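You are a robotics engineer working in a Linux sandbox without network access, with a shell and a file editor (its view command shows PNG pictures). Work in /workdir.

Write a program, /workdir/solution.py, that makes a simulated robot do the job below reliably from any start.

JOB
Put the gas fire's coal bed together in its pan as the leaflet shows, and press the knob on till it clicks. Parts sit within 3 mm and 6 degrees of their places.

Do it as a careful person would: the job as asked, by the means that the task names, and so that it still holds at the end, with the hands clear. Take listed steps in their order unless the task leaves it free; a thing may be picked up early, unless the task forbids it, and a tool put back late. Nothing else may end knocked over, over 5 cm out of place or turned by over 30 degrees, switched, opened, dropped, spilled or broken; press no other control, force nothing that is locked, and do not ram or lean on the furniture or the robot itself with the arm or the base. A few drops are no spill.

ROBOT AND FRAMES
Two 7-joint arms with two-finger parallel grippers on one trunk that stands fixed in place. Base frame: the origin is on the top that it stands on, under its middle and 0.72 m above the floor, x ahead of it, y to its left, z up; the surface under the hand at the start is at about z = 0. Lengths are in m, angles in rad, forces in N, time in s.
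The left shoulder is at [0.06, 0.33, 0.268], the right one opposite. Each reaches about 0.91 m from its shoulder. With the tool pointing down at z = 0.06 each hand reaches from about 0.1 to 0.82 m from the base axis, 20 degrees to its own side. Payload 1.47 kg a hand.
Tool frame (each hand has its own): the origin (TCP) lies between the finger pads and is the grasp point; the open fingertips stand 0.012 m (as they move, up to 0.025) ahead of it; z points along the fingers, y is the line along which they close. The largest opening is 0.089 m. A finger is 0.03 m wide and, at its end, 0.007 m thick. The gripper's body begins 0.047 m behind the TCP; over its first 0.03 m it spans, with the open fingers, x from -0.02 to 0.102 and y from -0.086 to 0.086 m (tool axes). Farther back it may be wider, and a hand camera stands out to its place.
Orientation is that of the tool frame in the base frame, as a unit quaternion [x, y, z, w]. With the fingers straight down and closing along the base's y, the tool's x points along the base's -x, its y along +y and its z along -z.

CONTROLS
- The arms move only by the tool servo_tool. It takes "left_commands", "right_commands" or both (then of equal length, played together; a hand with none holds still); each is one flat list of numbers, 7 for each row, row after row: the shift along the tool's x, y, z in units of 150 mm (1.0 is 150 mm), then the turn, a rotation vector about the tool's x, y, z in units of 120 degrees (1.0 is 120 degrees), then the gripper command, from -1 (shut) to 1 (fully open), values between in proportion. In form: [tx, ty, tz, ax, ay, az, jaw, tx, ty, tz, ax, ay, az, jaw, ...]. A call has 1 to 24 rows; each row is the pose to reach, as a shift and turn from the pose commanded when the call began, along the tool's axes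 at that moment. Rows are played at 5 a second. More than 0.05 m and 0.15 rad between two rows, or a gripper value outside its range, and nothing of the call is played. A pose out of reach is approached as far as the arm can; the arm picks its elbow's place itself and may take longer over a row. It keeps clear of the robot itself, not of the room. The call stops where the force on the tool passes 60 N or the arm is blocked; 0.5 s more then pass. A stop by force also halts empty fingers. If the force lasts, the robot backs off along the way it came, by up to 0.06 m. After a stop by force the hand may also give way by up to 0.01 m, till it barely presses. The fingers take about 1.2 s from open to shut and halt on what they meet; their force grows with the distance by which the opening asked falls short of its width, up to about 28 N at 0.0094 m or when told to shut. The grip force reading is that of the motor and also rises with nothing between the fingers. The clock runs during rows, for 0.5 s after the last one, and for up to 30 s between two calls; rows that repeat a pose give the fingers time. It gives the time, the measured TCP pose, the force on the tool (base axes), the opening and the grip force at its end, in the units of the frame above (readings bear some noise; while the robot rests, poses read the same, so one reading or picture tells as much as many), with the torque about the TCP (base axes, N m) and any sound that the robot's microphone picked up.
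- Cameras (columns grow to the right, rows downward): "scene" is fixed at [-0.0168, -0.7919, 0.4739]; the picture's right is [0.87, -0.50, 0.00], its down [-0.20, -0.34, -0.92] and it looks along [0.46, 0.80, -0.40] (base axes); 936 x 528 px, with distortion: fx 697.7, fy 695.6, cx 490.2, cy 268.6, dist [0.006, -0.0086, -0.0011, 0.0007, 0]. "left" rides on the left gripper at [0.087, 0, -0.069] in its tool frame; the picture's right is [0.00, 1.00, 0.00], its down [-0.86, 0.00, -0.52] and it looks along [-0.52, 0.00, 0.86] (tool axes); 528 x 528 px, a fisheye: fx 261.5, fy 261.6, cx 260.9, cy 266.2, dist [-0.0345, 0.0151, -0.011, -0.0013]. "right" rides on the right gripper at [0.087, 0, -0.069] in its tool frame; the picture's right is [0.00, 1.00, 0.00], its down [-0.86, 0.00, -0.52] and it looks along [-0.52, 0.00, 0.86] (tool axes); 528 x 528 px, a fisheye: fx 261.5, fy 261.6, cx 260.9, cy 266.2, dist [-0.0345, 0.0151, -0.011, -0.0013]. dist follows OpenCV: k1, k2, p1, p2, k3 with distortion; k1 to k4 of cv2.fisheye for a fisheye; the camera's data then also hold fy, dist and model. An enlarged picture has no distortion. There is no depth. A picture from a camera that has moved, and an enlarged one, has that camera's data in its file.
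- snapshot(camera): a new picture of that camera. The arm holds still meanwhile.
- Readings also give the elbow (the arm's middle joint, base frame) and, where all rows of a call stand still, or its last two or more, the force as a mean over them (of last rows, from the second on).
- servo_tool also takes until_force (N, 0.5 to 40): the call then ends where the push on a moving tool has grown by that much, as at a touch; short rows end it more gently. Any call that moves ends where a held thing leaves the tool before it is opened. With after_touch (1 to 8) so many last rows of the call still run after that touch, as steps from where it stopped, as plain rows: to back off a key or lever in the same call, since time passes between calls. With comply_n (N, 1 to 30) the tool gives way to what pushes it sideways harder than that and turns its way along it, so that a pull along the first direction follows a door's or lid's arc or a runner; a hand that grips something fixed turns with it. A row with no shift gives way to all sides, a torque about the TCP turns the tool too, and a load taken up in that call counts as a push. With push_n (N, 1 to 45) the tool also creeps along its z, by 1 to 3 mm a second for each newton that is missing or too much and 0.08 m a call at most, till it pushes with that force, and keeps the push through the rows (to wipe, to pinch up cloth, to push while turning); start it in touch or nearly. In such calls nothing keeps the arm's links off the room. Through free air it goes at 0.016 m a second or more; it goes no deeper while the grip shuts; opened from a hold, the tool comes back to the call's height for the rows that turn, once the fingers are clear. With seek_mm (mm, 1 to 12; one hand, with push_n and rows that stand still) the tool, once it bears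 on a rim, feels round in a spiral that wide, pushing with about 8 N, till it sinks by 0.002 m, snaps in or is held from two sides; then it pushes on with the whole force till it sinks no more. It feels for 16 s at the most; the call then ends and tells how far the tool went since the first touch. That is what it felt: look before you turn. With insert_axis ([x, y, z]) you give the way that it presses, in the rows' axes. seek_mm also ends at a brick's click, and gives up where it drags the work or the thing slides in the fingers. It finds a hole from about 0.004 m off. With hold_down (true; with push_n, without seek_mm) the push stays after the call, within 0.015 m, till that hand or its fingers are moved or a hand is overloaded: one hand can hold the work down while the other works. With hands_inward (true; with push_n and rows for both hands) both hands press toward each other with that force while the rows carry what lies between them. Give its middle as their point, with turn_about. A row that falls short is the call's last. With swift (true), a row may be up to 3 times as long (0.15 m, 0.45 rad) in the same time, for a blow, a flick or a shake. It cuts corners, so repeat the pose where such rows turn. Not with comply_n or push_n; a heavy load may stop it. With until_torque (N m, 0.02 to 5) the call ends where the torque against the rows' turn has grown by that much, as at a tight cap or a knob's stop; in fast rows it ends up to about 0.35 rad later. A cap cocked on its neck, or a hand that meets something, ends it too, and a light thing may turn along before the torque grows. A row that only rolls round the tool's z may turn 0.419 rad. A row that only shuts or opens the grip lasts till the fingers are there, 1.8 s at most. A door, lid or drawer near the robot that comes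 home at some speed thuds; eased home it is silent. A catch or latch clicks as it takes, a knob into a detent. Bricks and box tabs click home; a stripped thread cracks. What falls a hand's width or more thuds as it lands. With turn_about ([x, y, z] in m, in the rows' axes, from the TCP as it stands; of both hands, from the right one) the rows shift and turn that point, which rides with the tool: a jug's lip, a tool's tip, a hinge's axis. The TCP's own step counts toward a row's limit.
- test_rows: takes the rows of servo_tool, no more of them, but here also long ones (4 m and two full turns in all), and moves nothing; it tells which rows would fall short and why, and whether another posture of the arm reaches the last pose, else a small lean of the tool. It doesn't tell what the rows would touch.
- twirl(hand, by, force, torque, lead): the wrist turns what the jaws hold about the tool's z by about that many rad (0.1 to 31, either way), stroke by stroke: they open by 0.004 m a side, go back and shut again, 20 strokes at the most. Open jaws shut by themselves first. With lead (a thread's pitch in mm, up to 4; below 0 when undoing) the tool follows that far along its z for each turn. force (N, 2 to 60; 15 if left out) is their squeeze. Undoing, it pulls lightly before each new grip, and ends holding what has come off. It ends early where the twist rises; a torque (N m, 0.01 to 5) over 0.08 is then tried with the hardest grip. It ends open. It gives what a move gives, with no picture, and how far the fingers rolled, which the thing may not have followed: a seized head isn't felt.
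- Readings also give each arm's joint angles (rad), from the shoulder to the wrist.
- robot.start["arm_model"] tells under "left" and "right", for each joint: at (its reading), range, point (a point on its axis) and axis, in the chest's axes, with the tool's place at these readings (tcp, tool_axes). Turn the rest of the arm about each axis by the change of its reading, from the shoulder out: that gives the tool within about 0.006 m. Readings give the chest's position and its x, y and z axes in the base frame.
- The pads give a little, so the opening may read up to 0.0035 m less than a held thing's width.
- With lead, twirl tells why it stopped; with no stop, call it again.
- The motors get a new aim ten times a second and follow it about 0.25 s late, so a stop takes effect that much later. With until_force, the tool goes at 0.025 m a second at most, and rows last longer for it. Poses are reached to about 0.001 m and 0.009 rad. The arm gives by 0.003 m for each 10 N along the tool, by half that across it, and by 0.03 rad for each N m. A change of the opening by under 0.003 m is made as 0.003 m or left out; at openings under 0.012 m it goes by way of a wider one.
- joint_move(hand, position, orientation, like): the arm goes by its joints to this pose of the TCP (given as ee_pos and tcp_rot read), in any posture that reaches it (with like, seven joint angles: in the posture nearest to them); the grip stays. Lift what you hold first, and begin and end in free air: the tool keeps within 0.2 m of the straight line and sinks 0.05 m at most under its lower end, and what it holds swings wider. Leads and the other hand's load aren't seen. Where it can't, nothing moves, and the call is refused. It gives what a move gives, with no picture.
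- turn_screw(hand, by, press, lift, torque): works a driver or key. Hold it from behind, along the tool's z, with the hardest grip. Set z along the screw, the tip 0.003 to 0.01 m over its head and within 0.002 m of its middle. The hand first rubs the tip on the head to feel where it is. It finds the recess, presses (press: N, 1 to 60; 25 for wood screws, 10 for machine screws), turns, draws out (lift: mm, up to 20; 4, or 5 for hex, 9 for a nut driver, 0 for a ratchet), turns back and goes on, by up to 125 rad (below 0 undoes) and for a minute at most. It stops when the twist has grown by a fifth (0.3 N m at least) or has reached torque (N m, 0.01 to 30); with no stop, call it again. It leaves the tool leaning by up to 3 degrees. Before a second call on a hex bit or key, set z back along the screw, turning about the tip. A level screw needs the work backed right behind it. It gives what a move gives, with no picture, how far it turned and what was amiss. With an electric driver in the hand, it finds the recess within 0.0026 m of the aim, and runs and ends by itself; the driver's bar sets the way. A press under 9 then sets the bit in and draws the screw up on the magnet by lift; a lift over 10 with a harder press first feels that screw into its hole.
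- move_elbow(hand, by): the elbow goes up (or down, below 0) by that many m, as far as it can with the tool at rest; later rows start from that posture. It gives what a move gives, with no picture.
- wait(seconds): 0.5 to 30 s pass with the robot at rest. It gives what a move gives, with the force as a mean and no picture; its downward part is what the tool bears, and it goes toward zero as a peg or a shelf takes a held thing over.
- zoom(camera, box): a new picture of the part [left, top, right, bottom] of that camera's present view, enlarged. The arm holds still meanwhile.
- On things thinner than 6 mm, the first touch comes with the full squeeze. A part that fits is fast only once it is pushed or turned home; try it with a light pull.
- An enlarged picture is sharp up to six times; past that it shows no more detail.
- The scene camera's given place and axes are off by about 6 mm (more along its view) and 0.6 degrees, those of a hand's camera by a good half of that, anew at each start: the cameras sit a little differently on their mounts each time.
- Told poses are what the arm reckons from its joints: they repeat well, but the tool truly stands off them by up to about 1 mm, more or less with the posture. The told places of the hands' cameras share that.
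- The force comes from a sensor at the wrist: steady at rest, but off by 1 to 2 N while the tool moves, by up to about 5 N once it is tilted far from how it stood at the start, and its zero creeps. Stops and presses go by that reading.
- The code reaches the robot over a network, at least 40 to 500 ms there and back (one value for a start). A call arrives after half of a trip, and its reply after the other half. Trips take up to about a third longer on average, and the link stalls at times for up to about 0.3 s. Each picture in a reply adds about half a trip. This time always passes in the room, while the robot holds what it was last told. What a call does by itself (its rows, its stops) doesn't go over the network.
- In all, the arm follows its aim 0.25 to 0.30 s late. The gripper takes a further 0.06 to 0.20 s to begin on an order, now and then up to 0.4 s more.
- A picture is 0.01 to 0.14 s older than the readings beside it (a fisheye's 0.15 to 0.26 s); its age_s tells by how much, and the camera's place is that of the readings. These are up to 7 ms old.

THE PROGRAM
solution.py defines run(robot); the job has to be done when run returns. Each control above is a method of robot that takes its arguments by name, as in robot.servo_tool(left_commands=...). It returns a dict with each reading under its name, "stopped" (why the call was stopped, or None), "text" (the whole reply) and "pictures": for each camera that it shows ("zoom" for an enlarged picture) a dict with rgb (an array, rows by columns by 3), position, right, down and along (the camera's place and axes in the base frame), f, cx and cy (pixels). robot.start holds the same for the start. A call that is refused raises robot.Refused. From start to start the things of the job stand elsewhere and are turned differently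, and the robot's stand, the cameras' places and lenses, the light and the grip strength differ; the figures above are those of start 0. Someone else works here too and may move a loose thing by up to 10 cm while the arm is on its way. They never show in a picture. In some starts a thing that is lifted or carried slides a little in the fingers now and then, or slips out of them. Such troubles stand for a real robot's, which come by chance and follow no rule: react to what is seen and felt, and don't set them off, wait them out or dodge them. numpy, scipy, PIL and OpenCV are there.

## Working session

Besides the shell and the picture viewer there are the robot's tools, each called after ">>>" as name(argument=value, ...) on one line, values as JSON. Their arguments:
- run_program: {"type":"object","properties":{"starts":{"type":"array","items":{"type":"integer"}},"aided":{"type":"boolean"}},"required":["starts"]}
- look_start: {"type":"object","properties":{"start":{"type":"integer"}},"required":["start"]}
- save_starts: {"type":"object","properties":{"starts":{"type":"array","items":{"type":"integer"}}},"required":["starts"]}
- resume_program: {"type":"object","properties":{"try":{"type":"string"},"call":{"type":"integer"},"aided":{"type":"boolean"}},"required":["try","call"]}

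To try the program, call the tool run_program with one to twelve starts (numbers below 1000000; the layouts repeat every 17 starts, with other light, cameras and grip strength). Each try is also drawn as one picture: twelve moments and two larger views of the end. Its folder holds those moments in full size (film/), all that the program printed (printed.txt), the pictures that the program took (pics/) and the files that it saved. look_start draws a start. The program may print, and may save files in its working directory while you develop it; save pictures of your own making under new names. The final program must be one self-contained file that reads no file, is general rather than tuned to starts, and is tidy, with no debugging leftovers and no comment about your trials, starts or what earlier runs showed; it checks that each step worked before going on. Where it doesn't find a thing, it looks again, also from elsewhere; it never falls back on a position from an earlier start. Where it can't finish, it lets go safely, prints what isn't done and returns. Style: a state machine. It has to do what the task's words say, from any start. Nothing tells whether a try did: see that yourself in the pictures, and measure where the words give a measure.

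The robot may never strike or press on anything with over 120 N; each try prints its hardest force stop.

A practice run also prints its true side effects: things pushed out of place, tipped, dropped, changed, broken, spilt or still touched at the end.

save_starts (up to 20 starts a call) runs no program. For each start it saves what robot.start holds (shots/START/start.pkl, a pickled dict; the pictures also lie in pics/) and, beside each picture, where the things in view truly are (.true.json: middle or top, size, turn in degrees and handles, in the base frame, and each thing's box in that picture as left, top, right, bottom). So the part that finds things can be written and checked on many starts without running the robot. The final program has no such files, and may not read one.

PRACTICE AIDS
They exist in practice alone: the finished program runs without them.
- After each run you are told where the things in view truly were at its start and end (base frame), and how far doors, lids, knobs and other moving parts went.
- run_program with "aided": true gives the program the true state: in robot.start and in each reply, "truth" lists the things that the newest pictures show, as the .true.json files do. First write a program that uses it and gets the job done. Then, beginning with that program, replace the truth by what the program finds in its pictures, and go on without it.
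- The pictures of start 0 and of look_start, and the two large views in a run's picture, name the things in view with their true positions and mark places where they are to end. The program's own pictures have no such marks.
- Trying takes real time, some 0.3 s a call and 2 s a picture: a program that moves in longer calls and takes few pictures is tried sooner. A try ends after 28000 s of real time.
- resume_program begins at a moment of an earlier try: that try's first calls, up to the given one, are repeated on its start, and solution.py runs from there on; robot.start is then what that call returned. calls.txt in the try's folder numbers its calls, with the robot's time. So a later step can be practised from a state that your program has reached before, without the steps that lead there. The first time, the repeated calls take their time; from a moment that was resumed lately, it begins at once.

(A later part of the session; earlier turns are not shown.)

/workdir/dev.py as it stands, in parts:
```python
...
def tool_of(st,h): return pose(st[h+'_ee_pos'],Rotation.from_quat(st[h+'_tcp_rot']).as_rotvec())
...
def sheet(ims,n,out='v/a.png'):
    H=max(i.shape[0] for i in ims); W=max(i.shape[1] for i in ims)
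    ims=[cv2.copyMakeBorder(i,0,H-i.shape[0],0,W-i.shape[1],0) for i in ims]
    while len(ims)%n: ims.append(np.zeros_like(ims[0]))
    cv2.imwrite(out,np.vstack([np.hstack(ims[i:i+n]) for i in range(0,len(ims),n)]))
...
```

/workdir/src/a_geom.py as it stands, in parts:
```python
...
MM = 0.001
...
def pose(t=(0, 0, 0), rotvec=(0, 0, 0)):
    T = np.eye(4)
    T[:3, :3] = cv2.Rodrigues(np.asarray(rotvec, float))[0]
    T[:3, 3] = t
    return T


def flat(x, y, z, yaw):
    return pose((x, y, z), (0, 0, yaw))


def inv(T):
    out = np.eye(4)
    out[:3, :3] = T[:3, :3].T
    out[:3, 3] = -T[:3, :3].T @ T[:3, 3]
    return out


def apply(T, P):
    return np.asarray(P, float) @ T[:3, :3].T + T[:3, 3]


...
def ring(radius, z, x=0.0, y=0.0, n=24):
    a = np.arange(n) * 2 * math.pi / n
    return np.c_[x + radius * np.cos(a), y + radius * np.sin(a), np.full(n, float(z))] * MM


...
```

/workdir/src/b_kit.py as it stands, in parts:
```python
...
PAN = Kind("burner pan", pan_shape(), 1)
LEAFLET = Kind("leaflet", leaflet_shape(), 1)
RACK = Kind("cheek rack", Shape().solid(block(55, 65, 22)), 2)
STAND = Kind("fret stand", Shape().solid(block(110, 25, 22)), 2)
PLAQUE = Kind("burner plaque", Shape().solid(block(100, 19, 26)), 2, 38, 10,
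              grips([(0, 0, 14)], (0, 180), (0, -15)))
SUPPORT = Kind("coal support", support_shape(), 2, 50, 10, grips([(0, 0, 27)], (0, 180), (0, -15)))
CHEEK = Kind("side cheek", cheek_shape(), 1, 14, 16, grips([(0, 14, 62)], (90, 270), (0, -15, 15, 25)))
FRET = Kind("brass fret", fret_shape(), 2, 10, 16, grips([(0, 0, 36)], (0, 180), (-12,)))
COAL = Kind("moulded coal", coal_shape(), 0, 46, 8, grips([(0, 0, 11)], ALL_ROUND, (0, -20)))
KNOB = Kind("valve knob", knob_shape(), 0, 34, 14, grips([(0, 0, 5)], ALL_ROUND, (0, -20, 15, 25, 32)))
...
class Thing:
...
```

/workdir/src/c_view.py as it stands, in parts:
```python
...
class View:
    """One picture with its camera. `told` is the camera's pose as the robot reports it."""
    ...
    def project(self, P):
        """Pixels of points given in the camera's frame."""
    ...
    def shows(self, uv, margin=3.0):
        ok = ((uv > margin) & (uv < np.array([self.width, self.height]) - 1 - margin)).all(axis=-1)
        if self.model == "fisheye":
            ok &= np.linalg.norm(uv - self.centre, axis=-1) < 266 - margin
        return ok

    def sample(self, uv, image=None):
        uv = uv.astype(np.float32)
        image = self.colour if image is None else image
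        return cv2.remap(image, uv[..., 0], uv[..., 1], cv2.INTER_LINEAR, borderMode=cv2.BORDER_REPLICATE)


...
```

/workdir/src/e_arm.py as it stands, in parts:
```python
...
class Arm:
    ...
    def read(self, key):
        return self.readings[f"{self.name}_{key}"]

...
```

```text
brass fret right ((0, 0, 36), 180, -12) cost 0.9 twist 1.31 0.47 cpu 0.1 call 151
       lift [-0.1  1.   0.1] tilt 0 w 0.01 f 27.7 call 162
       hover [-0.1  0.4 -0.1] tilt 0 w 0.01 f 27.8 call 167
      short 0.3 end [ 0.1  0.3 -0. ] tilt 0  [ 0.5 -0.2  0.5  2.5  0.3  0.6 -0.8]
moulded coal right ((0, 0, 11), 285, 0) cost 4.9 twist 0.11 -0.11 cpu 0.5 call 173
       lift [-0.   0.  -0.2] tilt 0 w 0.0456 f 27.8 call 185
       hover [-0.9 -0.9  0.3] tilt 0 w 0.0456 f 27.4 call 190
      short -0.3 end [-0.3 -0.2  0. ] tilt 0  [ 0.3  0.1  0.5  2.1 -0.1  0.9  0.2]
moulded coal right ((0, 0, 11), 105, 0) cost 4.9 twist -0.13 0.08 cpu 0.4 call 196
   MOVED moulded coal [-7. 53.  0.] yaw -1 tilt 0 at pre moulded coal call 200
moulded coal right ((0, 0, 11), 75, 0) cost 4.9 twist -0.8 0.08 cpu 0.4 call 201
       lift [ 0.3 -0.9  0.6] tilt 0 w 0.0464 f 26.7 call 212
       hover [ 0.2 -1.1 -0.4] tilt 0 w 0.0464 f 26.7 call 217
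      short 0.4 end [-1.7  1.   0. ] tilt 0  [ 0.4  0.3  0.5  1.9 -0.2  1.   0. ]
moulded coal right ((0, 0, 11), 345, 0) cost 5.3 twist -1.48 -0.02 cpu 0.2 call 223
       lift [-0.1 -0.3 -0.5] tilt 0 w 0.0452 f 26.6 call 235
       hover [ 1.1 -1.6  0.4] tilt 0 w 0.0452 f 27.6 call 241
      short -0.2 end [0.  0.6 0. ] tilt 0  [ 0.4 -0.1  0.3  2.3  0.   0.9 -0. ]
valve knob left ((0, 0, 5), 150, 0) cost 1.1 twist -0.08 0.37 cpu 0.7 call 251
       lift [ 0.1  0.  -0.1] tilt 0 w 0.0335 f 27.8 call 263
       hover [-0.5  0.5  0.1] tilt 0 w 0.0335 f 27.5 call 268
      short -0.7 end [ 1.  -0.6  1. ] tilt 0  [-0.  -0.5  0.5  2.7  0.3  0.9  0.1]
DONE 9
lowest elbows {'left': (0.5089, 254), 'right': (0.4791, 123)} pictures 56

start 110: the program ran to its end; ended at 380 s after 286 calls; force stops 0; side effects: none; picture: runs/012_start110/film.png
truly, at the start (base frame, m): burner pan middle [0.367, 0.107, 0.025], turned -79.0 degrees; burner plaque middle [0.328, 0.331, 0.009], turned 5.0 degrees; coal support middle [0.278, 0.42, 0.021], turned 23.0 degrees; moulded coal middle [0.472, -0.107, 0.017], turned -79.0 degrees; moulded coal middle [0.471, -0.18, 0.017], turned -14.0 degrees; moulded coal middle [0.554, -0.308, 0.017], turned 84.0 degrees; side cheek middle [0.237, -0.281, 0.054], turned -102.0 degrees; side cheek middle [0.225, -0.339, 0.054], turned -102.0 degrees; brass fret middle [0.393, -0.221, 0.04], turned -88.0 degrees; valve knob middle [0.096, 0.172, 0.007], turned 161.0 degrees; fret stand middle [0.393, -0.221, 0.007], turned -88.0 degrees; gas fire leaflet middle [0.595, 0.045, 0.128], turned -82.0 degrees; cheek rack middle [0.231, -0.31, 0.007], turned -102.0 degrees
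truly, at the end (base frame, m): burner pan middle [0.367, 0.107, 0.025], turned -79.0 degrees; burner plaque middle [0.356, 0.074, 0.033], turned -79.0 degrees; coal support middle [0.414, 0.085, 0.045], turned -79.0 degrees; moulded coal middle [0.428, 0.022, 0.083], turned -35.0 degrees; moulded coal middle [0.402, 0.148, 0.083], turned -4.0 degrees; moulded coal middle [0.414, 0.086, 0.083], turned 131.0 degrees; side cheek middle [0.365, 0.2, 0.064], turned -79.0 degrees; side cheek middle [0.412, -0.039, 0.064], turned -79.0 degrees; brass fret middle [0.308, 0.064, 0.05], turned -79.0 degrees; valve knob middle [0.294, 0.243, 0.051], turned -140.0 degrees; short pine tree middle [0.357, 0.679, 0.071], turned -83.0 degrees; fretwork beam middle [0.207, 0.745, 0.026], turned -83.0 degrees; post rack middle [0.281, 0.755, 0.009], turned -83.0 degrees; cedar slat middle [0.397, -0.783, 0.072], turned -83.0 degrees; cedar slat middle [0.442, -0.777, 0.072], turned -83.0 degrees; cedar slat middle [0.487, -0.771, 0.072], turned -83.0 degrees
eft ((0, 14, 62), 90, 0) cost 5.2 twist 1.06 0.57 cpu 0.1 call 86
       lift [-0.1  1.1  0.6] tilt 0 w 0.0141 f 27.8 call 97
       hover [-0.3  0.7  0.2] tilt 0 w 0.0141 f 28.0 call 102
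      short -0.6 end [ 0.3 -0.2 -0. ] tilt 0  [ 0.8 -0.4 -0.4  2.6 -0.2  0.9  0.7]
side cheek right ((0, 14, 62), 90, 15) cost 5.2 twist -0.14 -0.48 cpu 0.0 call 110
       lift [-0.7  0.2  0.1] tilt 0 w 0.0141 f 27.6 call 135
       hover [-0.5  0.4  0.2] tilt 0 w 0.0141 f 28.3 call 140
      short -0.4 end [-0.1  0.3 -0. ] tilt 0  [0.4 0.3 0.2 1.9 0.1 1.3 0.4]
brass fret left ((0, 0, 36), 0, -12) cost 0.5 twist -0.51 -0.57 cpu 0.1 call 149
       lift [-0.1  0.6  0.6] tilt 0 w 0.0096 f 27.4 call 161
       hover [-0.3  0.   0.5] tilt 0 w 0.0096 f 27.9 call 166
      short -0.7 end [ 1.   0.4 -0. ] tilt 0  [ 1.4 -0.5 -0.7  2.7 -0.3  0.7 -0.4]
moulded coal right ((0, 0, 11), 285, 0) cost 4.9 twist 0.11 0.11 cpu 0.7 call 175
       lift [-0.3  0.2 -0.3] tilt 0 w 0.0455 f 26.9 call 187
       hover [-0.4  0.2  0.1] tilt 0 w 0.0455 f 27.3 call 193
      short -0.4 end [-0.4 -0.4  0. ] tilt 0  [ 0.6  0.3  0.3  1.8 -0.1  1.  -0. ]
moulded coal right ((0, 0, 11), 60, 0) cost 5.0 twist 0.45 0.03 cpu 0.5 call 199
       lift [ 0.6  0.1 -0.1] tilt 0 w 0.0462 f 26.9 call 210
       hover [-0.3  0.1  0.3] tilt 0 w 0.0462 f 27.3 call 215
      short 0.2 end [ 0.4 -0.3  0. ] tilt 0  [ 0.7  0.5  0.3  1.6 -0.2  1.1  0.1]
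moulded coal left ((0, 0, 11), 0, 0) cost 5.6 twist -0.56 0.1 cpu 0.3 call 224
       lift [-0.  -0.2  0.6] tilt 0 w 0.0459 f 27.4 call 236
       hover [-0.3 -0.9 -0.1] tilt 0 w 0.0459 f 27.9 call 241
      short -0.3 end [1.1 1.2 0. ] tilt 0  [ 1.8  0.2 -1.1  2.1  0.3  1.  -0.1]
   rejected right ((0, 0, 5), 270, 0) 2.5 True True
   rejected right ((0, 0, 5), 255, 0) 2.5 True True
   rejected right ((0, 0, 5), 240, 0) 2.5 True True
   rejected right ((0, 0, 5), 330, 0) 2.5 True True
   rejected right ((0, 0, 5), 225, 0) 2.6 True True
   rejected right ((0, 0, 5), 345, 0) 2.6 True True
   rejected right ((0, 0, 5), 210, 0) 2.8 True True
   rejected right ((0, 0, 5), 0, 0) 2.8 True True
valve knob right ((0, 0, 5), 195, 0) cost 3.1 twist -1.57 -0.21 cpu 1.1 call 258
       lift [-1.  -0.6  0.2] tilt 0 w 0.0337 f 27.8 call 270
       hover [-0.3  0.2  0.8] tilt 0 w 0.0337 f 28.1 call 275
   HEARD snap call 276
      short -2.3 end [ 0.6 -0.7  0. ] tilt 0  [ 0.6  0.8  0.8  1.5 -0.6  1.1  0.5]
DONE 9
lowest elbows {'left': (0.431, 260), 'right': (0.4351, 276)} pictures 55

start 111: the program ran to its end; ended at 339 s after 272 calls; force stops 0; side effects: none; picture: runs/012_start111/film.png
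truly, at the start (base frame, m): burner pan middle [0.295, 0.32, 0.027], turned -66.0 degrees; burner plaque middle [0.164, 0.521, 0.011], turned 13.0 degrees; coal support middle [0.091, 0.615, 0.023], turned -12.0 degrees; moulded coal middle [0.422, 0.108, 0.019], turned -66.0 degrees; moulded coal middle [0.452, 0.021, 0.019], turned -12.0 degrees; moulded coal middle [0.542, -0.074, 0.019], turned 100.0 degrees; side cheek middle [0.144, -0.073, 0.056], turned -97.0 degrees; side cheek middle [0.137, -0.133, 0.056], turned -97.0 degrees; brass fret middle [0.361, -0.019, 0.042], turned -70.0 degrees; valve knob middle [0.111, 0.416, 0.009], turned -153.0 degrees; verandah post middle [0.165, 0.885, 0.077], turned -77.0 degrees; short pine tree middle [0.242, 0.887, 0.073], turned -77.0 degrees; verandah post middle [0.15, 0.954, 0.077], turned -77.0 degrees; fretwork beam middle [0.087, 0.939, 0.028], turned -77.0 degrees; fret stand middle [0.361, -0.019, 0.009], turned -70.0 degrees; post rack middle [0.16, 0.956, 0.011], turned -77.0 degrees
truly, at the end (base frame, m): burner pan middle [0.296, 0.32, 0.027], turned -66.0 degrees; burner plaque middle [0.292, 0.286, 0.035], turned -66.0 degrees; coal support middle [0.347, 0.309, 0.047], turned 114.0 degrees; moulded coal middle [0.322, 0.368, 0.085], turned -51.0 degrees; moulded coal middle [0.348, 0.31, 0.085], turned 24.0 degrees; moulded coal middle [0.374, 0.251, 0.085], turned 114.0 degrees; side cheek middle [0.273, 0.411, 0.066], turned -66.0 degrees; side cheek middle [0.373, 0.187, 0.066], turned -66.0 degrees; brass fret middle [0.248, 0.266, 0.052], turned -66.0 degrees; valve knob middle [0.195, 0.437, 0.053], turned -126.0 degrees; cedar slat middle [0.416, -0.565, 0.074], turned -77.0 degrees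; cedar slat middle [0.46, -0.555, 0.074], turned -77.0 degrees; cedar slat middle [0.503, -0.545, 0.074], turned -77.0 degrees; short pine tree middle [0.242, 0.887, 0.073], turned -77.0 degrees; verandah post middle [0.165, 0.885, 0.077], turned -77.0 degrees; cedar slat middle [0.547, -0.535, 0.074], turned -77.0 degrees
0.2] tilt 0 w 0.0381 f 23.9 call 58
      short -0.1 end [-0.6  0.   0. ] tilt 0  [-0.  -0.8  0.2  3.   0.2  1.  -1.1]
coal support left ((0, 0, 27), 180, 0) cost 6.1 twist 1.47 -1.08 cpu 0.0 call 64
       lift [ 1.   0.8 -0. ] tilt 0 w 0.05 f 23.4 call 77
       hover [ 0.8 -0.2  0.2] tilt 0 w 0.05 f 23.7 call 84
      short 9.6 end [-0.5 -0.9  0. ] tilt 0  [-0.2 -0.6  0.2  2.8  0.2  0.9 -1.2]
side cheek left ((0, 14, 62), 90, 0) cost 4.9 twist 1.21 0.05 cpu 0.0 call 90
       lift [ 0.7  0.3 -0.1] tilt 0 w 0.0139 f 23.6 call 101
       hover [ 0.9 -0.2 -0.3] tilt 0 w 0.0139 f 23.6 call 107
      short 14.7 end [-0.5  0.   0. ] tilt 0  [-0.5 -0.8  0.2  2.8  0.1  1.2 -0.1]
side cheek right ((0, 14, 62), 90, 0) cost 4.7 twist -1.26 -0.6 cpu 0.1 call 115
       lift [ 0.3 -0.2  0.4] tilt 0 w 0.0139 f 24.4 call 140
       hover [-0.1  0.1 -0.3] tilt 0 w 0.0139 f 24.4 call 145
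      short 1.2 end [0.8 0.2 0. ] tilt 0  [ 0.5  0.6  0.6  1.4 -0.4  1.2  0.8]
brass fret right ((0, 0, 36), 180, -12) cost 1.2 twist 1.13 0.73 cpu 0.0 call 151
       lift [ 0.2  0.8 -0. ] tilt 0 w 0.0095 f 23.9 call 162
      SLID hover [-0.3  0.9  3.3] tilt 0 w 0.0099 f 24.1 call 167
      short 3.6 end [-0.2  0.7  0. ] tilt 0  [ 0.6  0.6  0.8  1.7 -0.4  0.9 -0.5]
moulded coal left ((0, 0, 11), 330, 0) cost 4.9 twist -0.07 -0.04 cpu 0.6 call 177
      SLID lift [-0.5 -2.6  0.1] tilt 0 w 0.0445 f 23.6 call 189
      SLID hover [-0.8 -3.   0.4] tilt 0 w 0.0445 f 23.6 call 194
      short -0.3 end [0.3 0.9 0. ] tilt 0  [-0.2 -0.6  0.3  2.7  0.2  1.  -0.2]
moulded coal left ((0, 0, 11), 30, 0) cost 4.9 twist -0.08 -0.51 cpu 0.4 call 201
       lift [-0.4 -1.8  0.4] tilt 0 w 0.0456 f 23.8 call 212
       hover [-0.1 -2.2 -0.1] tilt 0 w 0.0456 f 23.4 call 217
      short 0.4 end [ 0.3 -0.1  0. ] tilt 0  [-0.3 -0.7  0.2  2.8  0.1  1.  -0.6]
moulded coal left ((0, 0, 11), 225, 0) cost 4.9 twist 0.09 -0.12 cpu 0.2 call 224
       lift [1.  1.  0.1] tilt 0 w 0.0452 f 23.9 call 235
       hover [0.9 0.5 0.7] tilt 0 w 0.0452 f 23.7 call 240
      short -0.6 end [0.8 0.7 0. ] tilt 0  [-0.2 -0.5  0.4  2.6  0.2  0.9 -0.3]
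valve knob left ((0, 0, 5), 195, 25) cost 4.1 twist -0.28 0.5 cpu 0.4 call 246
       lift [-0.3 -0.4  0.1] tilt 0 w 0.034 f 24.2 call 258
       hover [-0.3 -0.4  0.5] tilt 0 w 0.034 f 24.0 call 263
   HEARD snap call 264
      short -6.1 end [0.  0.3 0. ] tilt 0  [-0.8 -0.5 -0.1  2.8  0.1  1.3  0.3]
DONE 9
lowest elbows {'left': (0.429, 229), 'right': (0.4249, 131)} pictures 55

start 112: the program ran to its end; ended at 341 s after 271 calls; force stops 0; side effects: none; picture: runs/012_start112/film.png
truly, at the start (base frame, m): burner pan middle [0.392, 0.279, 0.02], turned -91.0 degrees; burner plaque middle [0.413, 0.51, 0.004], turned -1.0 degrees; coal support middle [0.392, 0.611, 0.016], turned -13.0 degrees; moulded coal middle [0.54, 0.039, 0.012], turned -107.0 degrees; moulded coal middle [0.589, -0.067, 0.012], turned 11.0 degrees; moulded coal middle [0.497, -0.197, 0.012], turned 35.0 degrees; side cheek middle [0.246, -0.058, 0.049], turned -82.0 degrees; side cheek middle [0.254, -0.117, 0.049], turned -82.0 degrees; brass fret middle [0.386, -0.095, 0.035], turned -94.0 degrees; valve knob middle [0.173, 0.389, 0.002], turned 151.0 degrees; fret stand middle [0.386, -0.095, 0.002], turned -94.0 degrees; gas fire leaflet middle [0.623, 0.292, 0.123], turned -95.0 degrees; cheek rack middle [0.25, -0.088, 0.002], turned -82.0 degrees; short pine tree middle [0.557, 0.831, 0.066], turned -95.0 degrees; verandah post middle [0.483, 0.853, 0.07], turned -95.0 degrees
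truly, at the end (base frame, m): burner pan middle [0.392, 0.279, 0.02], turned -91.0 degrees; burner plaque middle [0.374, 0.25, 0.028], turned -91.0 degrees; coal support middle [0.434, 0.248, 0.04], turned -91.0 degrees; moulded coal middle [0.436, 0.312, 0.078], turned 29.0 degrees; moulded coal middle [0.434, 0.248, 0.078], turned 29.0 degrees; moulded coal middle [0.433, 0.185, 0.078], turned 74.0 degrees; side cheek middle [0.41, 0.371, 0.059], turned -91.0 degrees; side cheek middle [0.405, 0.126, 0.059], turned -91.0 degrees; brass fret middle [0.326, 0.251, 0.045], turned -91.0 degrees; valve knob middle [0.35, 0.428, 0.047], turned 162.0 degrees; cedar slat middle [0.282, -0.605, 0.067], turned -95.0 degrees; cedar slat middle [0.327, -0.609, 0.067], turned -95.0 degrees; cedar slat middle [0.371, -0.613, 0.067], turned -95.0 degrees; cedar slat middle [0.416, -0.617, 0.067], turned -95.0 degrees; cedar slat middle [0.461, -0.621, 0.067], turned -95.0 degrees; slat rack middle [0.371, -0.613, 0.005], turned -95.0 degrees
     hover [-0.6  0.3  0.1] tilt 0 w 0.038 f 27.8 call 58
      short -0.3 end [-0.7  0.   0. ] tilt 0  [ 0.  -0.3  0.2  2.7  0.1  0.8 -1.4]
coal support left ((0, 0, 27), 0, 0) cost 5.9 twist -0.93 -1.37 cpu 0.0 call 64
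       lift [-0.7 -0.   0.3] tilt 0 w 0.0502 f 27.5 call 75
      SLID hover [-0.4 -0.2  6.2] tilt 0 w 0.0502 f 27.9 call 80
      short 5.5 end [0.3 0.  0. ] tilt 0  [-0.  -0.2  0.2  2.5  0.1  0.8 -1.4]
side cheek left ((0, 14, 62), 90, 0) cost 4.4 twist 1.23 -0.13 cpu 0.0 call 86
       lift [ 0.2 -0.4 -0. ] tilt 0 w 0.0139 f 27.4 call 97
       hover [-0.5 -0.9  0.1] tilt 0 w 0.0139 f 28.1 call 102
      short -0.3 end [-0.3  0.4  0. ] tilt 0  [-0.2 -0.3  0.1  2.5  0.   0.9 -0.2]
side cheek right ((0, 14, 62), 90, 0) cost 3.7 twist -0.66 -0.92 cpu 0.1 call 110
       lift [-0.2 -0.4  0.6] tilt 1 w 0.0139 f 28.1 call 135
       hover [-0.2 -0.7  0.4] tilt 1 w 0.0139 f 27.3 call 140
      short 0.5 end [ 0.7 -0.3  0. ] tilt 0  [-1.4 -0.7  2.1  1.6  0.6  1.2  0.5]
brass fret left ((0, 0, 36), 0, -12) cost 0.6 twist -0.73 -1.31 cpu 0.1 call 149
       lift [-0.2 -0.3  0.4] tilt 0 w 0.0099 f 28.1 call 161
       hover [-0.9  0.5 -0.2] tilt 0 w 0.0099 f 27.7 call 166
      short -0.3 end [-0.9  1.   0. ] tilt 0  [ 0.1 -0.6  0.   2.9  0.3  0.9 -1.6]
moulded coal left ((0, 0, 11), 315, 0) cost 5.5 twist 0.05 -0.06 cpu 0.7 call 172
       lift [-0.1  0.2 -0.1] tilt 0 w 0.0455 f 27.0 call 183
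       hover [0.4 0.1 0.1] tilt 0 w 0.0455 f 27.1 call 188
      short -0.1 end [0.3 0.  0. ] tilt 0  [ 0.1 -0.2  0.1  2.5  0.   0.9 -0.1]
moulded coal left ((0, 0, 11), 0, 0) cost 5.5 twist -1.32 0.55 cpu 0.4 call 194
       lift [-0.4  0.8 -0. ] tilt 0 w 0.0459 f 27.2 call 205
       hover [-0.1  0.8  0.2] tilt 0 w 0.0459 f 26.8 call 211
      short -0.1 end [1.2 0.9 0. ] tilt 0  [ 0.  -0.2  0.   2.5 -0.   0.9  0.6]
moulded coal right ((0, 0, 11), 345, 0) cost 5.3 twist 0.05 0.09 cpu 0.3 call 219
       lift [ 0.6 -1.4 -0. ] tilt 0 w 0.0452 f 27.7 call 231
       hover [-0.1 -0.7 -0.4] tilt 0 w 0.0452 f 27.7 call 236
      short 0.7 end [-0.7  0.1  0. ] tilt 0  [ 0.3  0.9  1.   1.3 -0.7  1.3  0.3]
valve knob left ((0, 0, 5), 240, 25) cost 3.2 twist 0.06 0.43 cpu 0.4 call 246
       lift [ 0.4 -0.6 -0.4] tilt 0 w 0.0337 f 27.8 call 257
       hover [ 0.5 -0.7  0.1] tilt 0 w 0.0337 f 28.3 call 262
      short 1.4 end [-0.2  0.4  1. ] tilt 0  [-0.1 -0.1 -0.3  2.4  0.1  1.3  0.3]
DONE 9
lowest elbows {'left': (0.4062, 177), 'right': (0.4129, 238)} pictures 55

start 113: the program ran to its end; ended at 345 s after 273 calls; force stops 0; side effects: none; picture: runs/012_start113/film.png
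truly, at the start (base frame, m): burner pan middle [0.38, 0.182, 0.02], turned -87.0 degrees; burner plaque middle [0.297, 0.425, 0.004], turned -6.0 degrees; coal support middle [0.256, 0.527, 0.016], turned 1.0 degrees; moulded coal middle [0.48, -0.079, 0.012], turned -98.0 degrees; moulded coal middle [0.421, -0.147, 0.012], turned -10.0 degrees; moulded coal middle [0.505, -0.243, 0.012], turned 38.0 degrees; side cheek middle [0.089, -0.1, 0.049], turned -87.0 degrees; side cheek middle [0.092, -0.16, 0.049], turned -87.0 degrees; brass fret middle [0.346, -0.146, 0.035], turned -96.0 degrees; valve knob middle [0.235, 0.245, 0.002], turned 179.0 degrees; fret stand middle [0.346, -0.146, 0.002], turned -96.0 degrees; gas fire leaflet middle [0.619, 0.167, 0.124], turned -95.0 degrees; cheek rack middle [0.091, -0.13, 0.002], turned -87.0 degrees
truly, at the end (base frame, m): burner pan middle [0.38, 0.182, 0.02], turned -87.0 degrees; burner plaque middle [0.364, 0.151, 0.028], turned -87.0 degrees; coal support middle [0.424, 0.154, 0.04], turned -87.0 degrees; moulded coal middle [0.424, 0.154, 0.078], turned -42.0 degrees; moulded coal middle [0.422, 0.218, 0.078], turned -13.0 degrees; moulded coal middle [0.427, 0.091, 0.078], turned 78.0 degrees; side cheek middle [0.392, 0.274, 0.059], turned -87.0 degrees; side cheek middle [0.403, 0.031, 0.059], turned -87.0 degrees; brass fret middle [0.315, 0.149, 0.045], turned -87.0 degrees; valve knob middle [0.328, 0.328, 0.047], turned 153.0 degrees; cedar slat middle [0.211, -0.675, 0.068], turned -96.0 degrees; cedar slat middle [0.256, -0.68, 0.068], turned -96.0 degrees; cedar slat middle [0.301, -0.685, 0.068], turned -96.0 degrees; cedar slat middle [0.346, -0.69, 0.068], turned -96.0 degrees; cedar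 slat middle [0.39, -0.695, 0.068], turned -96.0 degrees; slat rack middle [0.301, -0.685, 0.005], turned -96.0 degrees
l 59
      short 0.4 end [ 0.1 -0.1 -0. ] tilt 0  [ 1.1 -0.3 -0.6  2.6 -0.2  0.8 -0.8]
coal support left ((0, 0, 27), 0, 0) cost 5.5 twist -0.77 -1.07 cpu 0.0 call 65
       lift [-0.8 -0.8 -0.3] tilt 0 w 0.05 f 27.8 call 76
       hover [-0.3 -0.5 -0.4] tilt 0 w 0.05 f 26.9 call 81
      short 8.5 end [-0.7  0.  -0. ] tilt 0  [ 1.1 -0.1 -0.7  2.4 -0.1  0.8 -1. ]
side cheek left ((0, 14, 62), 90, 0) cost 5.5 twist 1.52 0.21 cpu 0.1 call 88
       lift [0.1 0.4 0.2] tilt 0 w 0.0139 f 28.0 call 99
       hover [ 0.3  0.5 -0. ] tilt 0 w 0.0139 f 27.7 call 104
      short 0.0 end [ 0.8  0.8 -0. ] tilt 0  [ 0.8 -0.4 -0.6  2.6 -0.3  0.9  0.4]
   rejected left ((0, 14, 62), 90, 0) 5.4 True True
side cheek right ((0, 14, 62), 90, 15) cost 6.3 twist -1.22 -0.73 cpu 0.1 call 113
       lift [ 0.5 -0.6 -0.2] tilt 0 w 0.0139 f 28.2 call 138
       hover [ 0.2 -0.4 -0.4] tilt 0 w 0.0139 f 28.2 call 143
      short 11.8 end [-0.  -0.9 -0. ] tilt 0  [ 0.1  0.4  0.7  1.7 -0.1  1.3  0.8]
brass fret left ((0, 0, 36), 0, -12) cost 0.6 twist -0.65 -0.91 cpu 0.1 call 152
       lift [-0.4  1.2 -0.1] tilt 1 w 0.01 f 27.9 call 164
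       hover [ 0.1  0.7 -0.4] tilt 1 w 0.01 f 28.0 call 169
      short -0.4 end [-0.4 -0.1 -0. ] tilt 0  [ 1.1 -0.7 -0.7  2.8 -0.3  0.8 -0.8]
moulded coal left ((0, 0, 11), 15, 0) cost 4.9 twist -0.68 -0.02 cpu 0.7 call 175
       lift [ 0.2  0.8 -0.6] tilt 0 w 0.0461 f 27.3 call 186
       hover [-0.1  1.2 -0.8] tilt 0 w 0.0461 f 27.5 call 191
      short -0.0 end [ 0.3 -0.   0. ] tilt 0  [ 1.4 -0.2 -0.9  2.4 -0.2  0.9  0.1]
moulded coal left ((0, 0, 11), 330, 0) cost 4.9 twist 0.22 -0.43 cpu 0.4 call 198
       lift [-0.5 -1.2  0.1] tilt 0 w 0.0444 f 27.2 call 209
       hover [ 0.4 -0.7 -0.7] tilt 0 w 0.0444 f 27.1 call 214
      short -0.7 end [0.2 1.3 0. ] tilt 0  [ 1.2 -0.4 -0.9  2.5 -0.3  0.9 -0.2]
moulded coal right ((0, 0, 11), 330, 0) cost 4.9 twist -0.05 -0.02 cpu 0.2 call 223
       lift [-0.  -0.8 -0.5] tilt 0 w 0.0444 f 27.5 call 235
       hover [ 0.  -1.2 -0.2] tilt 0 w 0.0444 f 26.9 call 240
      short 0.4 end [-0.7 -0.3  0. ] tilt 0  [ 0.2  0.5  0.7  1.8 -0.3  1.1  0.2]
valve knob right ((0, 0, 5), 240, -20) cost 4.3 twist -0.25 -0.62 cpu 0.6 call 246
       lift [ 0.3 -0.2 -0.2] tilt 0 w 0.0337 f 28.3 call 257
       hover [-0.2 -0.1  0.2] tilt 0 w 0.0337 f 28.2 call 262
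      short 0.8 end [-0.5  0.7  1. ] tilt 0  [ 0.9  0.8  0.5  1.4 -0.7  0.9  1.1]
DONE 9
lowest elbows {'left': (0.4428, 204), 'right': (0.4241, 263)} pictures 55
```

```bash
cd /workdir; head -24 runs/012_start102/printed.txt | cut -c1-220; echo; head -5 runs/012_start103/printed.txt; echo; head -22 runs/012_start105/printed.txt | cut -c1-200; grep -h "MOVED\|HEARD\|STOPPED" runs/012_start1{02,04,06,07,08,09,10,11,12,13}/printed.txt | cut -c1-150
```

```text
burner plaque left ((0, 0, 14), 0, 0) cost 6.2 twist -0.18 -0.98 cpu 0.0 call 29
   MOVED burner plaque [-38.  57.   0.] yaw 2 tilt 0 at at burner plaque call 50
FAILED no option burner plaque 0
coal support left ((0, 0, 27), 0, 0) cost 4.6 twist -0.6 -1.07 cpu 0.0 call 52
       lift [-0.9  0.7  0.6] tilt 0 w 0.0499 f 28.0 call 63
       hover [-0.6  0.  -0.1] tilt 0 w 0.0499 f 27.9 call 69
      short 1.0 end [ 0.  -0.5  0. ] tilt 0  [ 0.4 -0.2  0.1  2.5  0.   0.8 -1.1]
side cheek right ((0, 14, 62), 90, 0) cost 6.5 twist 0.34 -1.08 cpu 0.1 call 78
      SLID lift [-1.6  0.5 33.6] tilt 0 w 0.0139 f 27.4 call 103
   LOST {'name': 'side cheek', 'centre': [0.279, -0.319, 0.058], 'size': [0.014, 0.104, 0.1], 'yaw': -65.0, 'tilt': 0, 'foot_top_z': [0.008, 0.108]}
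side cheek right ((0, 14, 62), 90, 0) cost 6.5 twist 0.36 -1.08 cpu 0.0 call 110
       lift [0.6 0.2 0.5] tilt 0 w 0.0139 f 27.6 call 121
       hover [ 0.6 -0.3  0. ] tilt 0 w 0.0139 f 28.0 call 127
      short 0.0 end [ 0.  1. -0.] tilt 0  [ 0.8  0.9  0.6  0.9 -0.5  1.4  1.3]
side cheek right ((0, 14, 62), 90, 0) cost 3.7 twist 0.56 -0.83 cpu 0.0 call 133
      SLID lift [-0.5  0.3 33.8] tilt 8 w 0.0139 f 28.0 call 145
   LOST {'name': 'side cheek', 'centre': [0.304, -0.373, 0.064], 'size': [0.014, 0.104, 0.1], 'yaw': -66.0, 'tilt': 8, 'foot_top_z': [0.007, 0.121]}
side cheek right ((0, 14, 62), 90, 0) cost 3.7 twist 0.56 -0.83 cpu 0.0 call 152
      SLID lift [-0.2  0.9 -7.7] tilt 8 w 0.0139 f 28.0 call 163
      SLID hover [0.5 0.6 0.6] tilt 11 w 0.0139 f 27.9 call 168
      short 8.4 end [-0.  1. -1.] tilt 10  [-0.2  0.2  1.1  2.1 -0.2  1.   1. ]
brass fret left ((0, 0, 36), 0, -12) cost 0.2 twist -0.5 -0.9 cpu 0.1 call 177
       lift [-0.6 -0.6  0.7] tilt 0 w 0.0101 f 27.8 call 189
       hover [-0.4 -0.1 -0.3] tilt 0 w 0.0101 f 27.6 call 194

   NO ROUTE left [ 0.4   0.07  0.33  0.   -0.    3.06] [ 0.3   1.    0.34  0.    0.   -0.  ]
   NO ROUTE left [ 0.4   0.07  0.33  0.   -0.    3.06] [ 0.36 -0.45  0.34 -0.   -0.15  0.  ]
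   NO ROUTE left [ 0.4   0.07  0.33  0.   -0.    3.06] [ 0.36  0.55  0.34 -0.   -0.15  0.  ]
   rejected left ((0, 0, 14), 0, -15) 7.9 True True
   rejected left ((0, 0, 14), 0, 0) 8.3 True True

burner plaque left ((0, 0, 14), 0, 0) cost 5.6 twist -0.16 -0.94 cpu 0.0 call 27
       lift [ 0.3 -0.7 -0.2] tilt 0 w 0.0381 f 22.2 call 52
       hover [ 0.3 -0.6  0.5] tilt 0 w 0.0381 f 21.8 call 57
      short 0.8 end [-0.5 -1.   0. ] tilt 0  [ 1.  -0.3 -0.2  2.6 -0.1  0.8 -0.9]
coal support left ((0, 0, 27), 0, 0) cost 7.5 twist -0.57 -1.03 cpu 0.0 call 63
       lift [-0.2  0.6  2.2] tilt 0 w 0.0499 f 21.8 call 75
   STOPPED call 77 stopped in row 7 (left hand): the held thing left the tool; the commanded pose is now the measured one
   travel failed (np.float64(0.36157649227304417), np.float64(1.4409794790941661))
      SLID hover [-369.9  135.    48.4] tilt 0 w 0.0 f 18.1 call 80
   LOST {'name': 'coal support', 'centre': [0.285, 0.468, 0.02], 'size': [0.2, 0.05, 0.05], 'yaw': -4.0, 'tilt': 0, 'foot_top_z': [-0.005, 0.045]}
coal support left ((0, 0, 27), 0, 0) cost 4.7 twist -0.62 -1.03 cpu 0.0 call 87
       lift [ 0.2 -0.3 -0.6] tilt 0 w 0.0499 f 21.5 call 99
      SLID hover [ 0.3 -0.4  7.1] tilt 0 w 0.0499 f 22.1 call 104
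      short 16.3 end [-0.   0.5  0. ] tilt 14  [ 0.9 -0.1 -0.3  2.4 -0.1  0.9 -1. ]
side cheek right ((0, 14, 62), 90, 15) cost 7.2 twist -0.17 -1.15 cpu 0.1 call 113
       lift [0.3 0.5 0.4] tilt 0 w 0.0141 f 21.5 call 139
       hover [-0.7  0.2 -0.1] tilt 0 w 0.0141 f 21.7 call 145
      short 0.4 end [ 0.4 -0.   0. ] tilt 0  [ 0.7  0.7  0.4  1.2 -0.   1.4  1.1]
side cheek right ((0, 14, 62), 90, 15) cost 5.2 twist 0.19 -0.91 cpu 0.0 call 151
       lift [ 0.9 -0.6 -0.9] tilt 1 w 0.0141 f 22.1 call 163
       hover [ 0.5 -0.3 -0.7] tilt 1 w 0.0141 f 22.0 call 168
      short 16.3 end [-0.4 -3.4  0. ] tilt 9 BAD [0.3 0.  0.4 2.1 0.2 1.2 0.7]
   MOVED burner plaque [-38.  57.   0.] yaw 2 tilt 0 at at burner plaque call 50
   HEARD snap call 255
   MOVED moulded coal [-7. 53.  0.] yaw -1 tilt 0 at pre moulded coal call 200
   HEARD snap call 276
   HEARD snap call 264
```

```bash
cd /workdir && cat >> dev.py <<'E'
KINDS={k.name:k for k in (PAN,RACK,STAND,PLAQUE,SUPPORT,CHEEK,FRET,COAL,KNOB)}; KINDS["gas fire leaflet"]=LEAFLET
def from_truth(t):
    k=KINDS[t["name"]]; T=flat(t["centre"][0],t["centre"][1],t["foot_top_z"][0],math.radians(t["yaw"]))
    return T@pose((0.03,0,0)) if k is PAN else T
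class FakeArm:
    def __init__(s,name): s.name=name; s.mount=np.eye(4); s.calibrated=False
class Run:
    def __init__(s,d):
        s.d=d if d.startswith('runs') else glob.glob('runs/'+d)[0]; s.log=pickle.load(open(s.d+'/log.pkl','rb')); s.arms={h:FakeArm(h) for h in('left','right')}
    def view(s,l):
        if isinstance(l,int): l=s.log[l]
        pic=dict(l['pic']); pic['rgb']=cv2.imread(f"{s.d}/pics/{l['n']:03d}_{l['key']}.png")[...,::-1].copy(); h=l['cam']
        v=View(pic) if h=='scene' else View(pic,s.arms[h],tool_of(l['st'],h),l['st'][h+'_grip_width'])
        v.l=l; return v
    def views(s,tag): return [s.view(l) for l in s.log if l['tag'].startswith(tag)]
def truths(v,kind=None): return [Thing(KINDS[t['name']],from_truth(t)) for t in v.l['truth'] if t['name'] in KINDS and (kind is None or KINDS[t['name']] is kind)]
E
cat > col.py <<'E'
exec(open('dev.py').read())
ims=[]; D={}
pts={PAN:[(x,y,34) for x in(-60,0,60) for y in(-55,-70,78)],PLAQUE:[(x,y,26) for x in range(-80,81,20) for y in(-8,0,8)],SUPPORT:[(x,y,50) for x in(-90,-32,32,90) for y in(-10,10)],RACK:[(x,y,22) for x in(-47,0,47) for y in(-40,0,40)],STAND:[(x,y,22) for x in(-60,0,60) for y in(-17,17)],COAL:[(x,y,35) for x in(-8,8) for y in(-8,8)],KNOB:[(x,y,22) for x in(-4,4) for y in(-4,4)],CHEEK:[(0,y,100) for y in(26,36,46)],FRET:[(x,0,60) for x in range(-100,101,25)],LEAFLET:[(x,-93,8) for x in range(-190,191,40)]}
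for d in sorted(glob.glob('runs/012*')):
    R=Run(d)
    for i,v in enumerate(R.views('survey')):
        if d[-3:] in('102','107','111','113'): ims.append(cv2.resize(v.rgb[...,::-1],None,fx=.85,fy=.85))
        for t in truths(v):
            if np.linalg.norm(t.pose[:2,3]-v.told[:2,3])>0.4: continue
            uv=v.project(apply(inv(v.told)@t.pose,np.array(pts[t.kind])*MM))
            if not v.shows(uv).all(): continue
            c=np.median(v.sample(uv[None])[0],0)
            uv=v.project(apply(inv(v.told)@t.pose,ring(t.kind.radius*1000+40,0,n=40))); uv=uv[v.shows(uv)]
            b=np.median(v.sample(uv[None])[0],0)
            D.setdefault(t.kind.name,[]).append(np.r_[c-b,c,b])
for k,a in D.items():
    a=np.array(a); print(k,len(a))
    for q in (2,15,50,85,98): print('   ',np.percentile(a,q,0).round(2))
sheet(ims,4)
E
python col.py
```

```text
[ WARN:0@0.353] global loadsave.cpp:275 findDecoder imread_('runs/012_start102/pics/014_left.png'): can't open/read file: check file path/integrity
Traceback (most recent call last):
  File "/workdir/col.py", line 6, in <module>
    for i,v in enumerate(R.views('survey')):
                         ~~~~~~~^^^^^^^^^^
  File "<string>", line 44, in views
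  File "<string>", line 41, in view
TypeError: 'NoneType' object is not subscriptable
```

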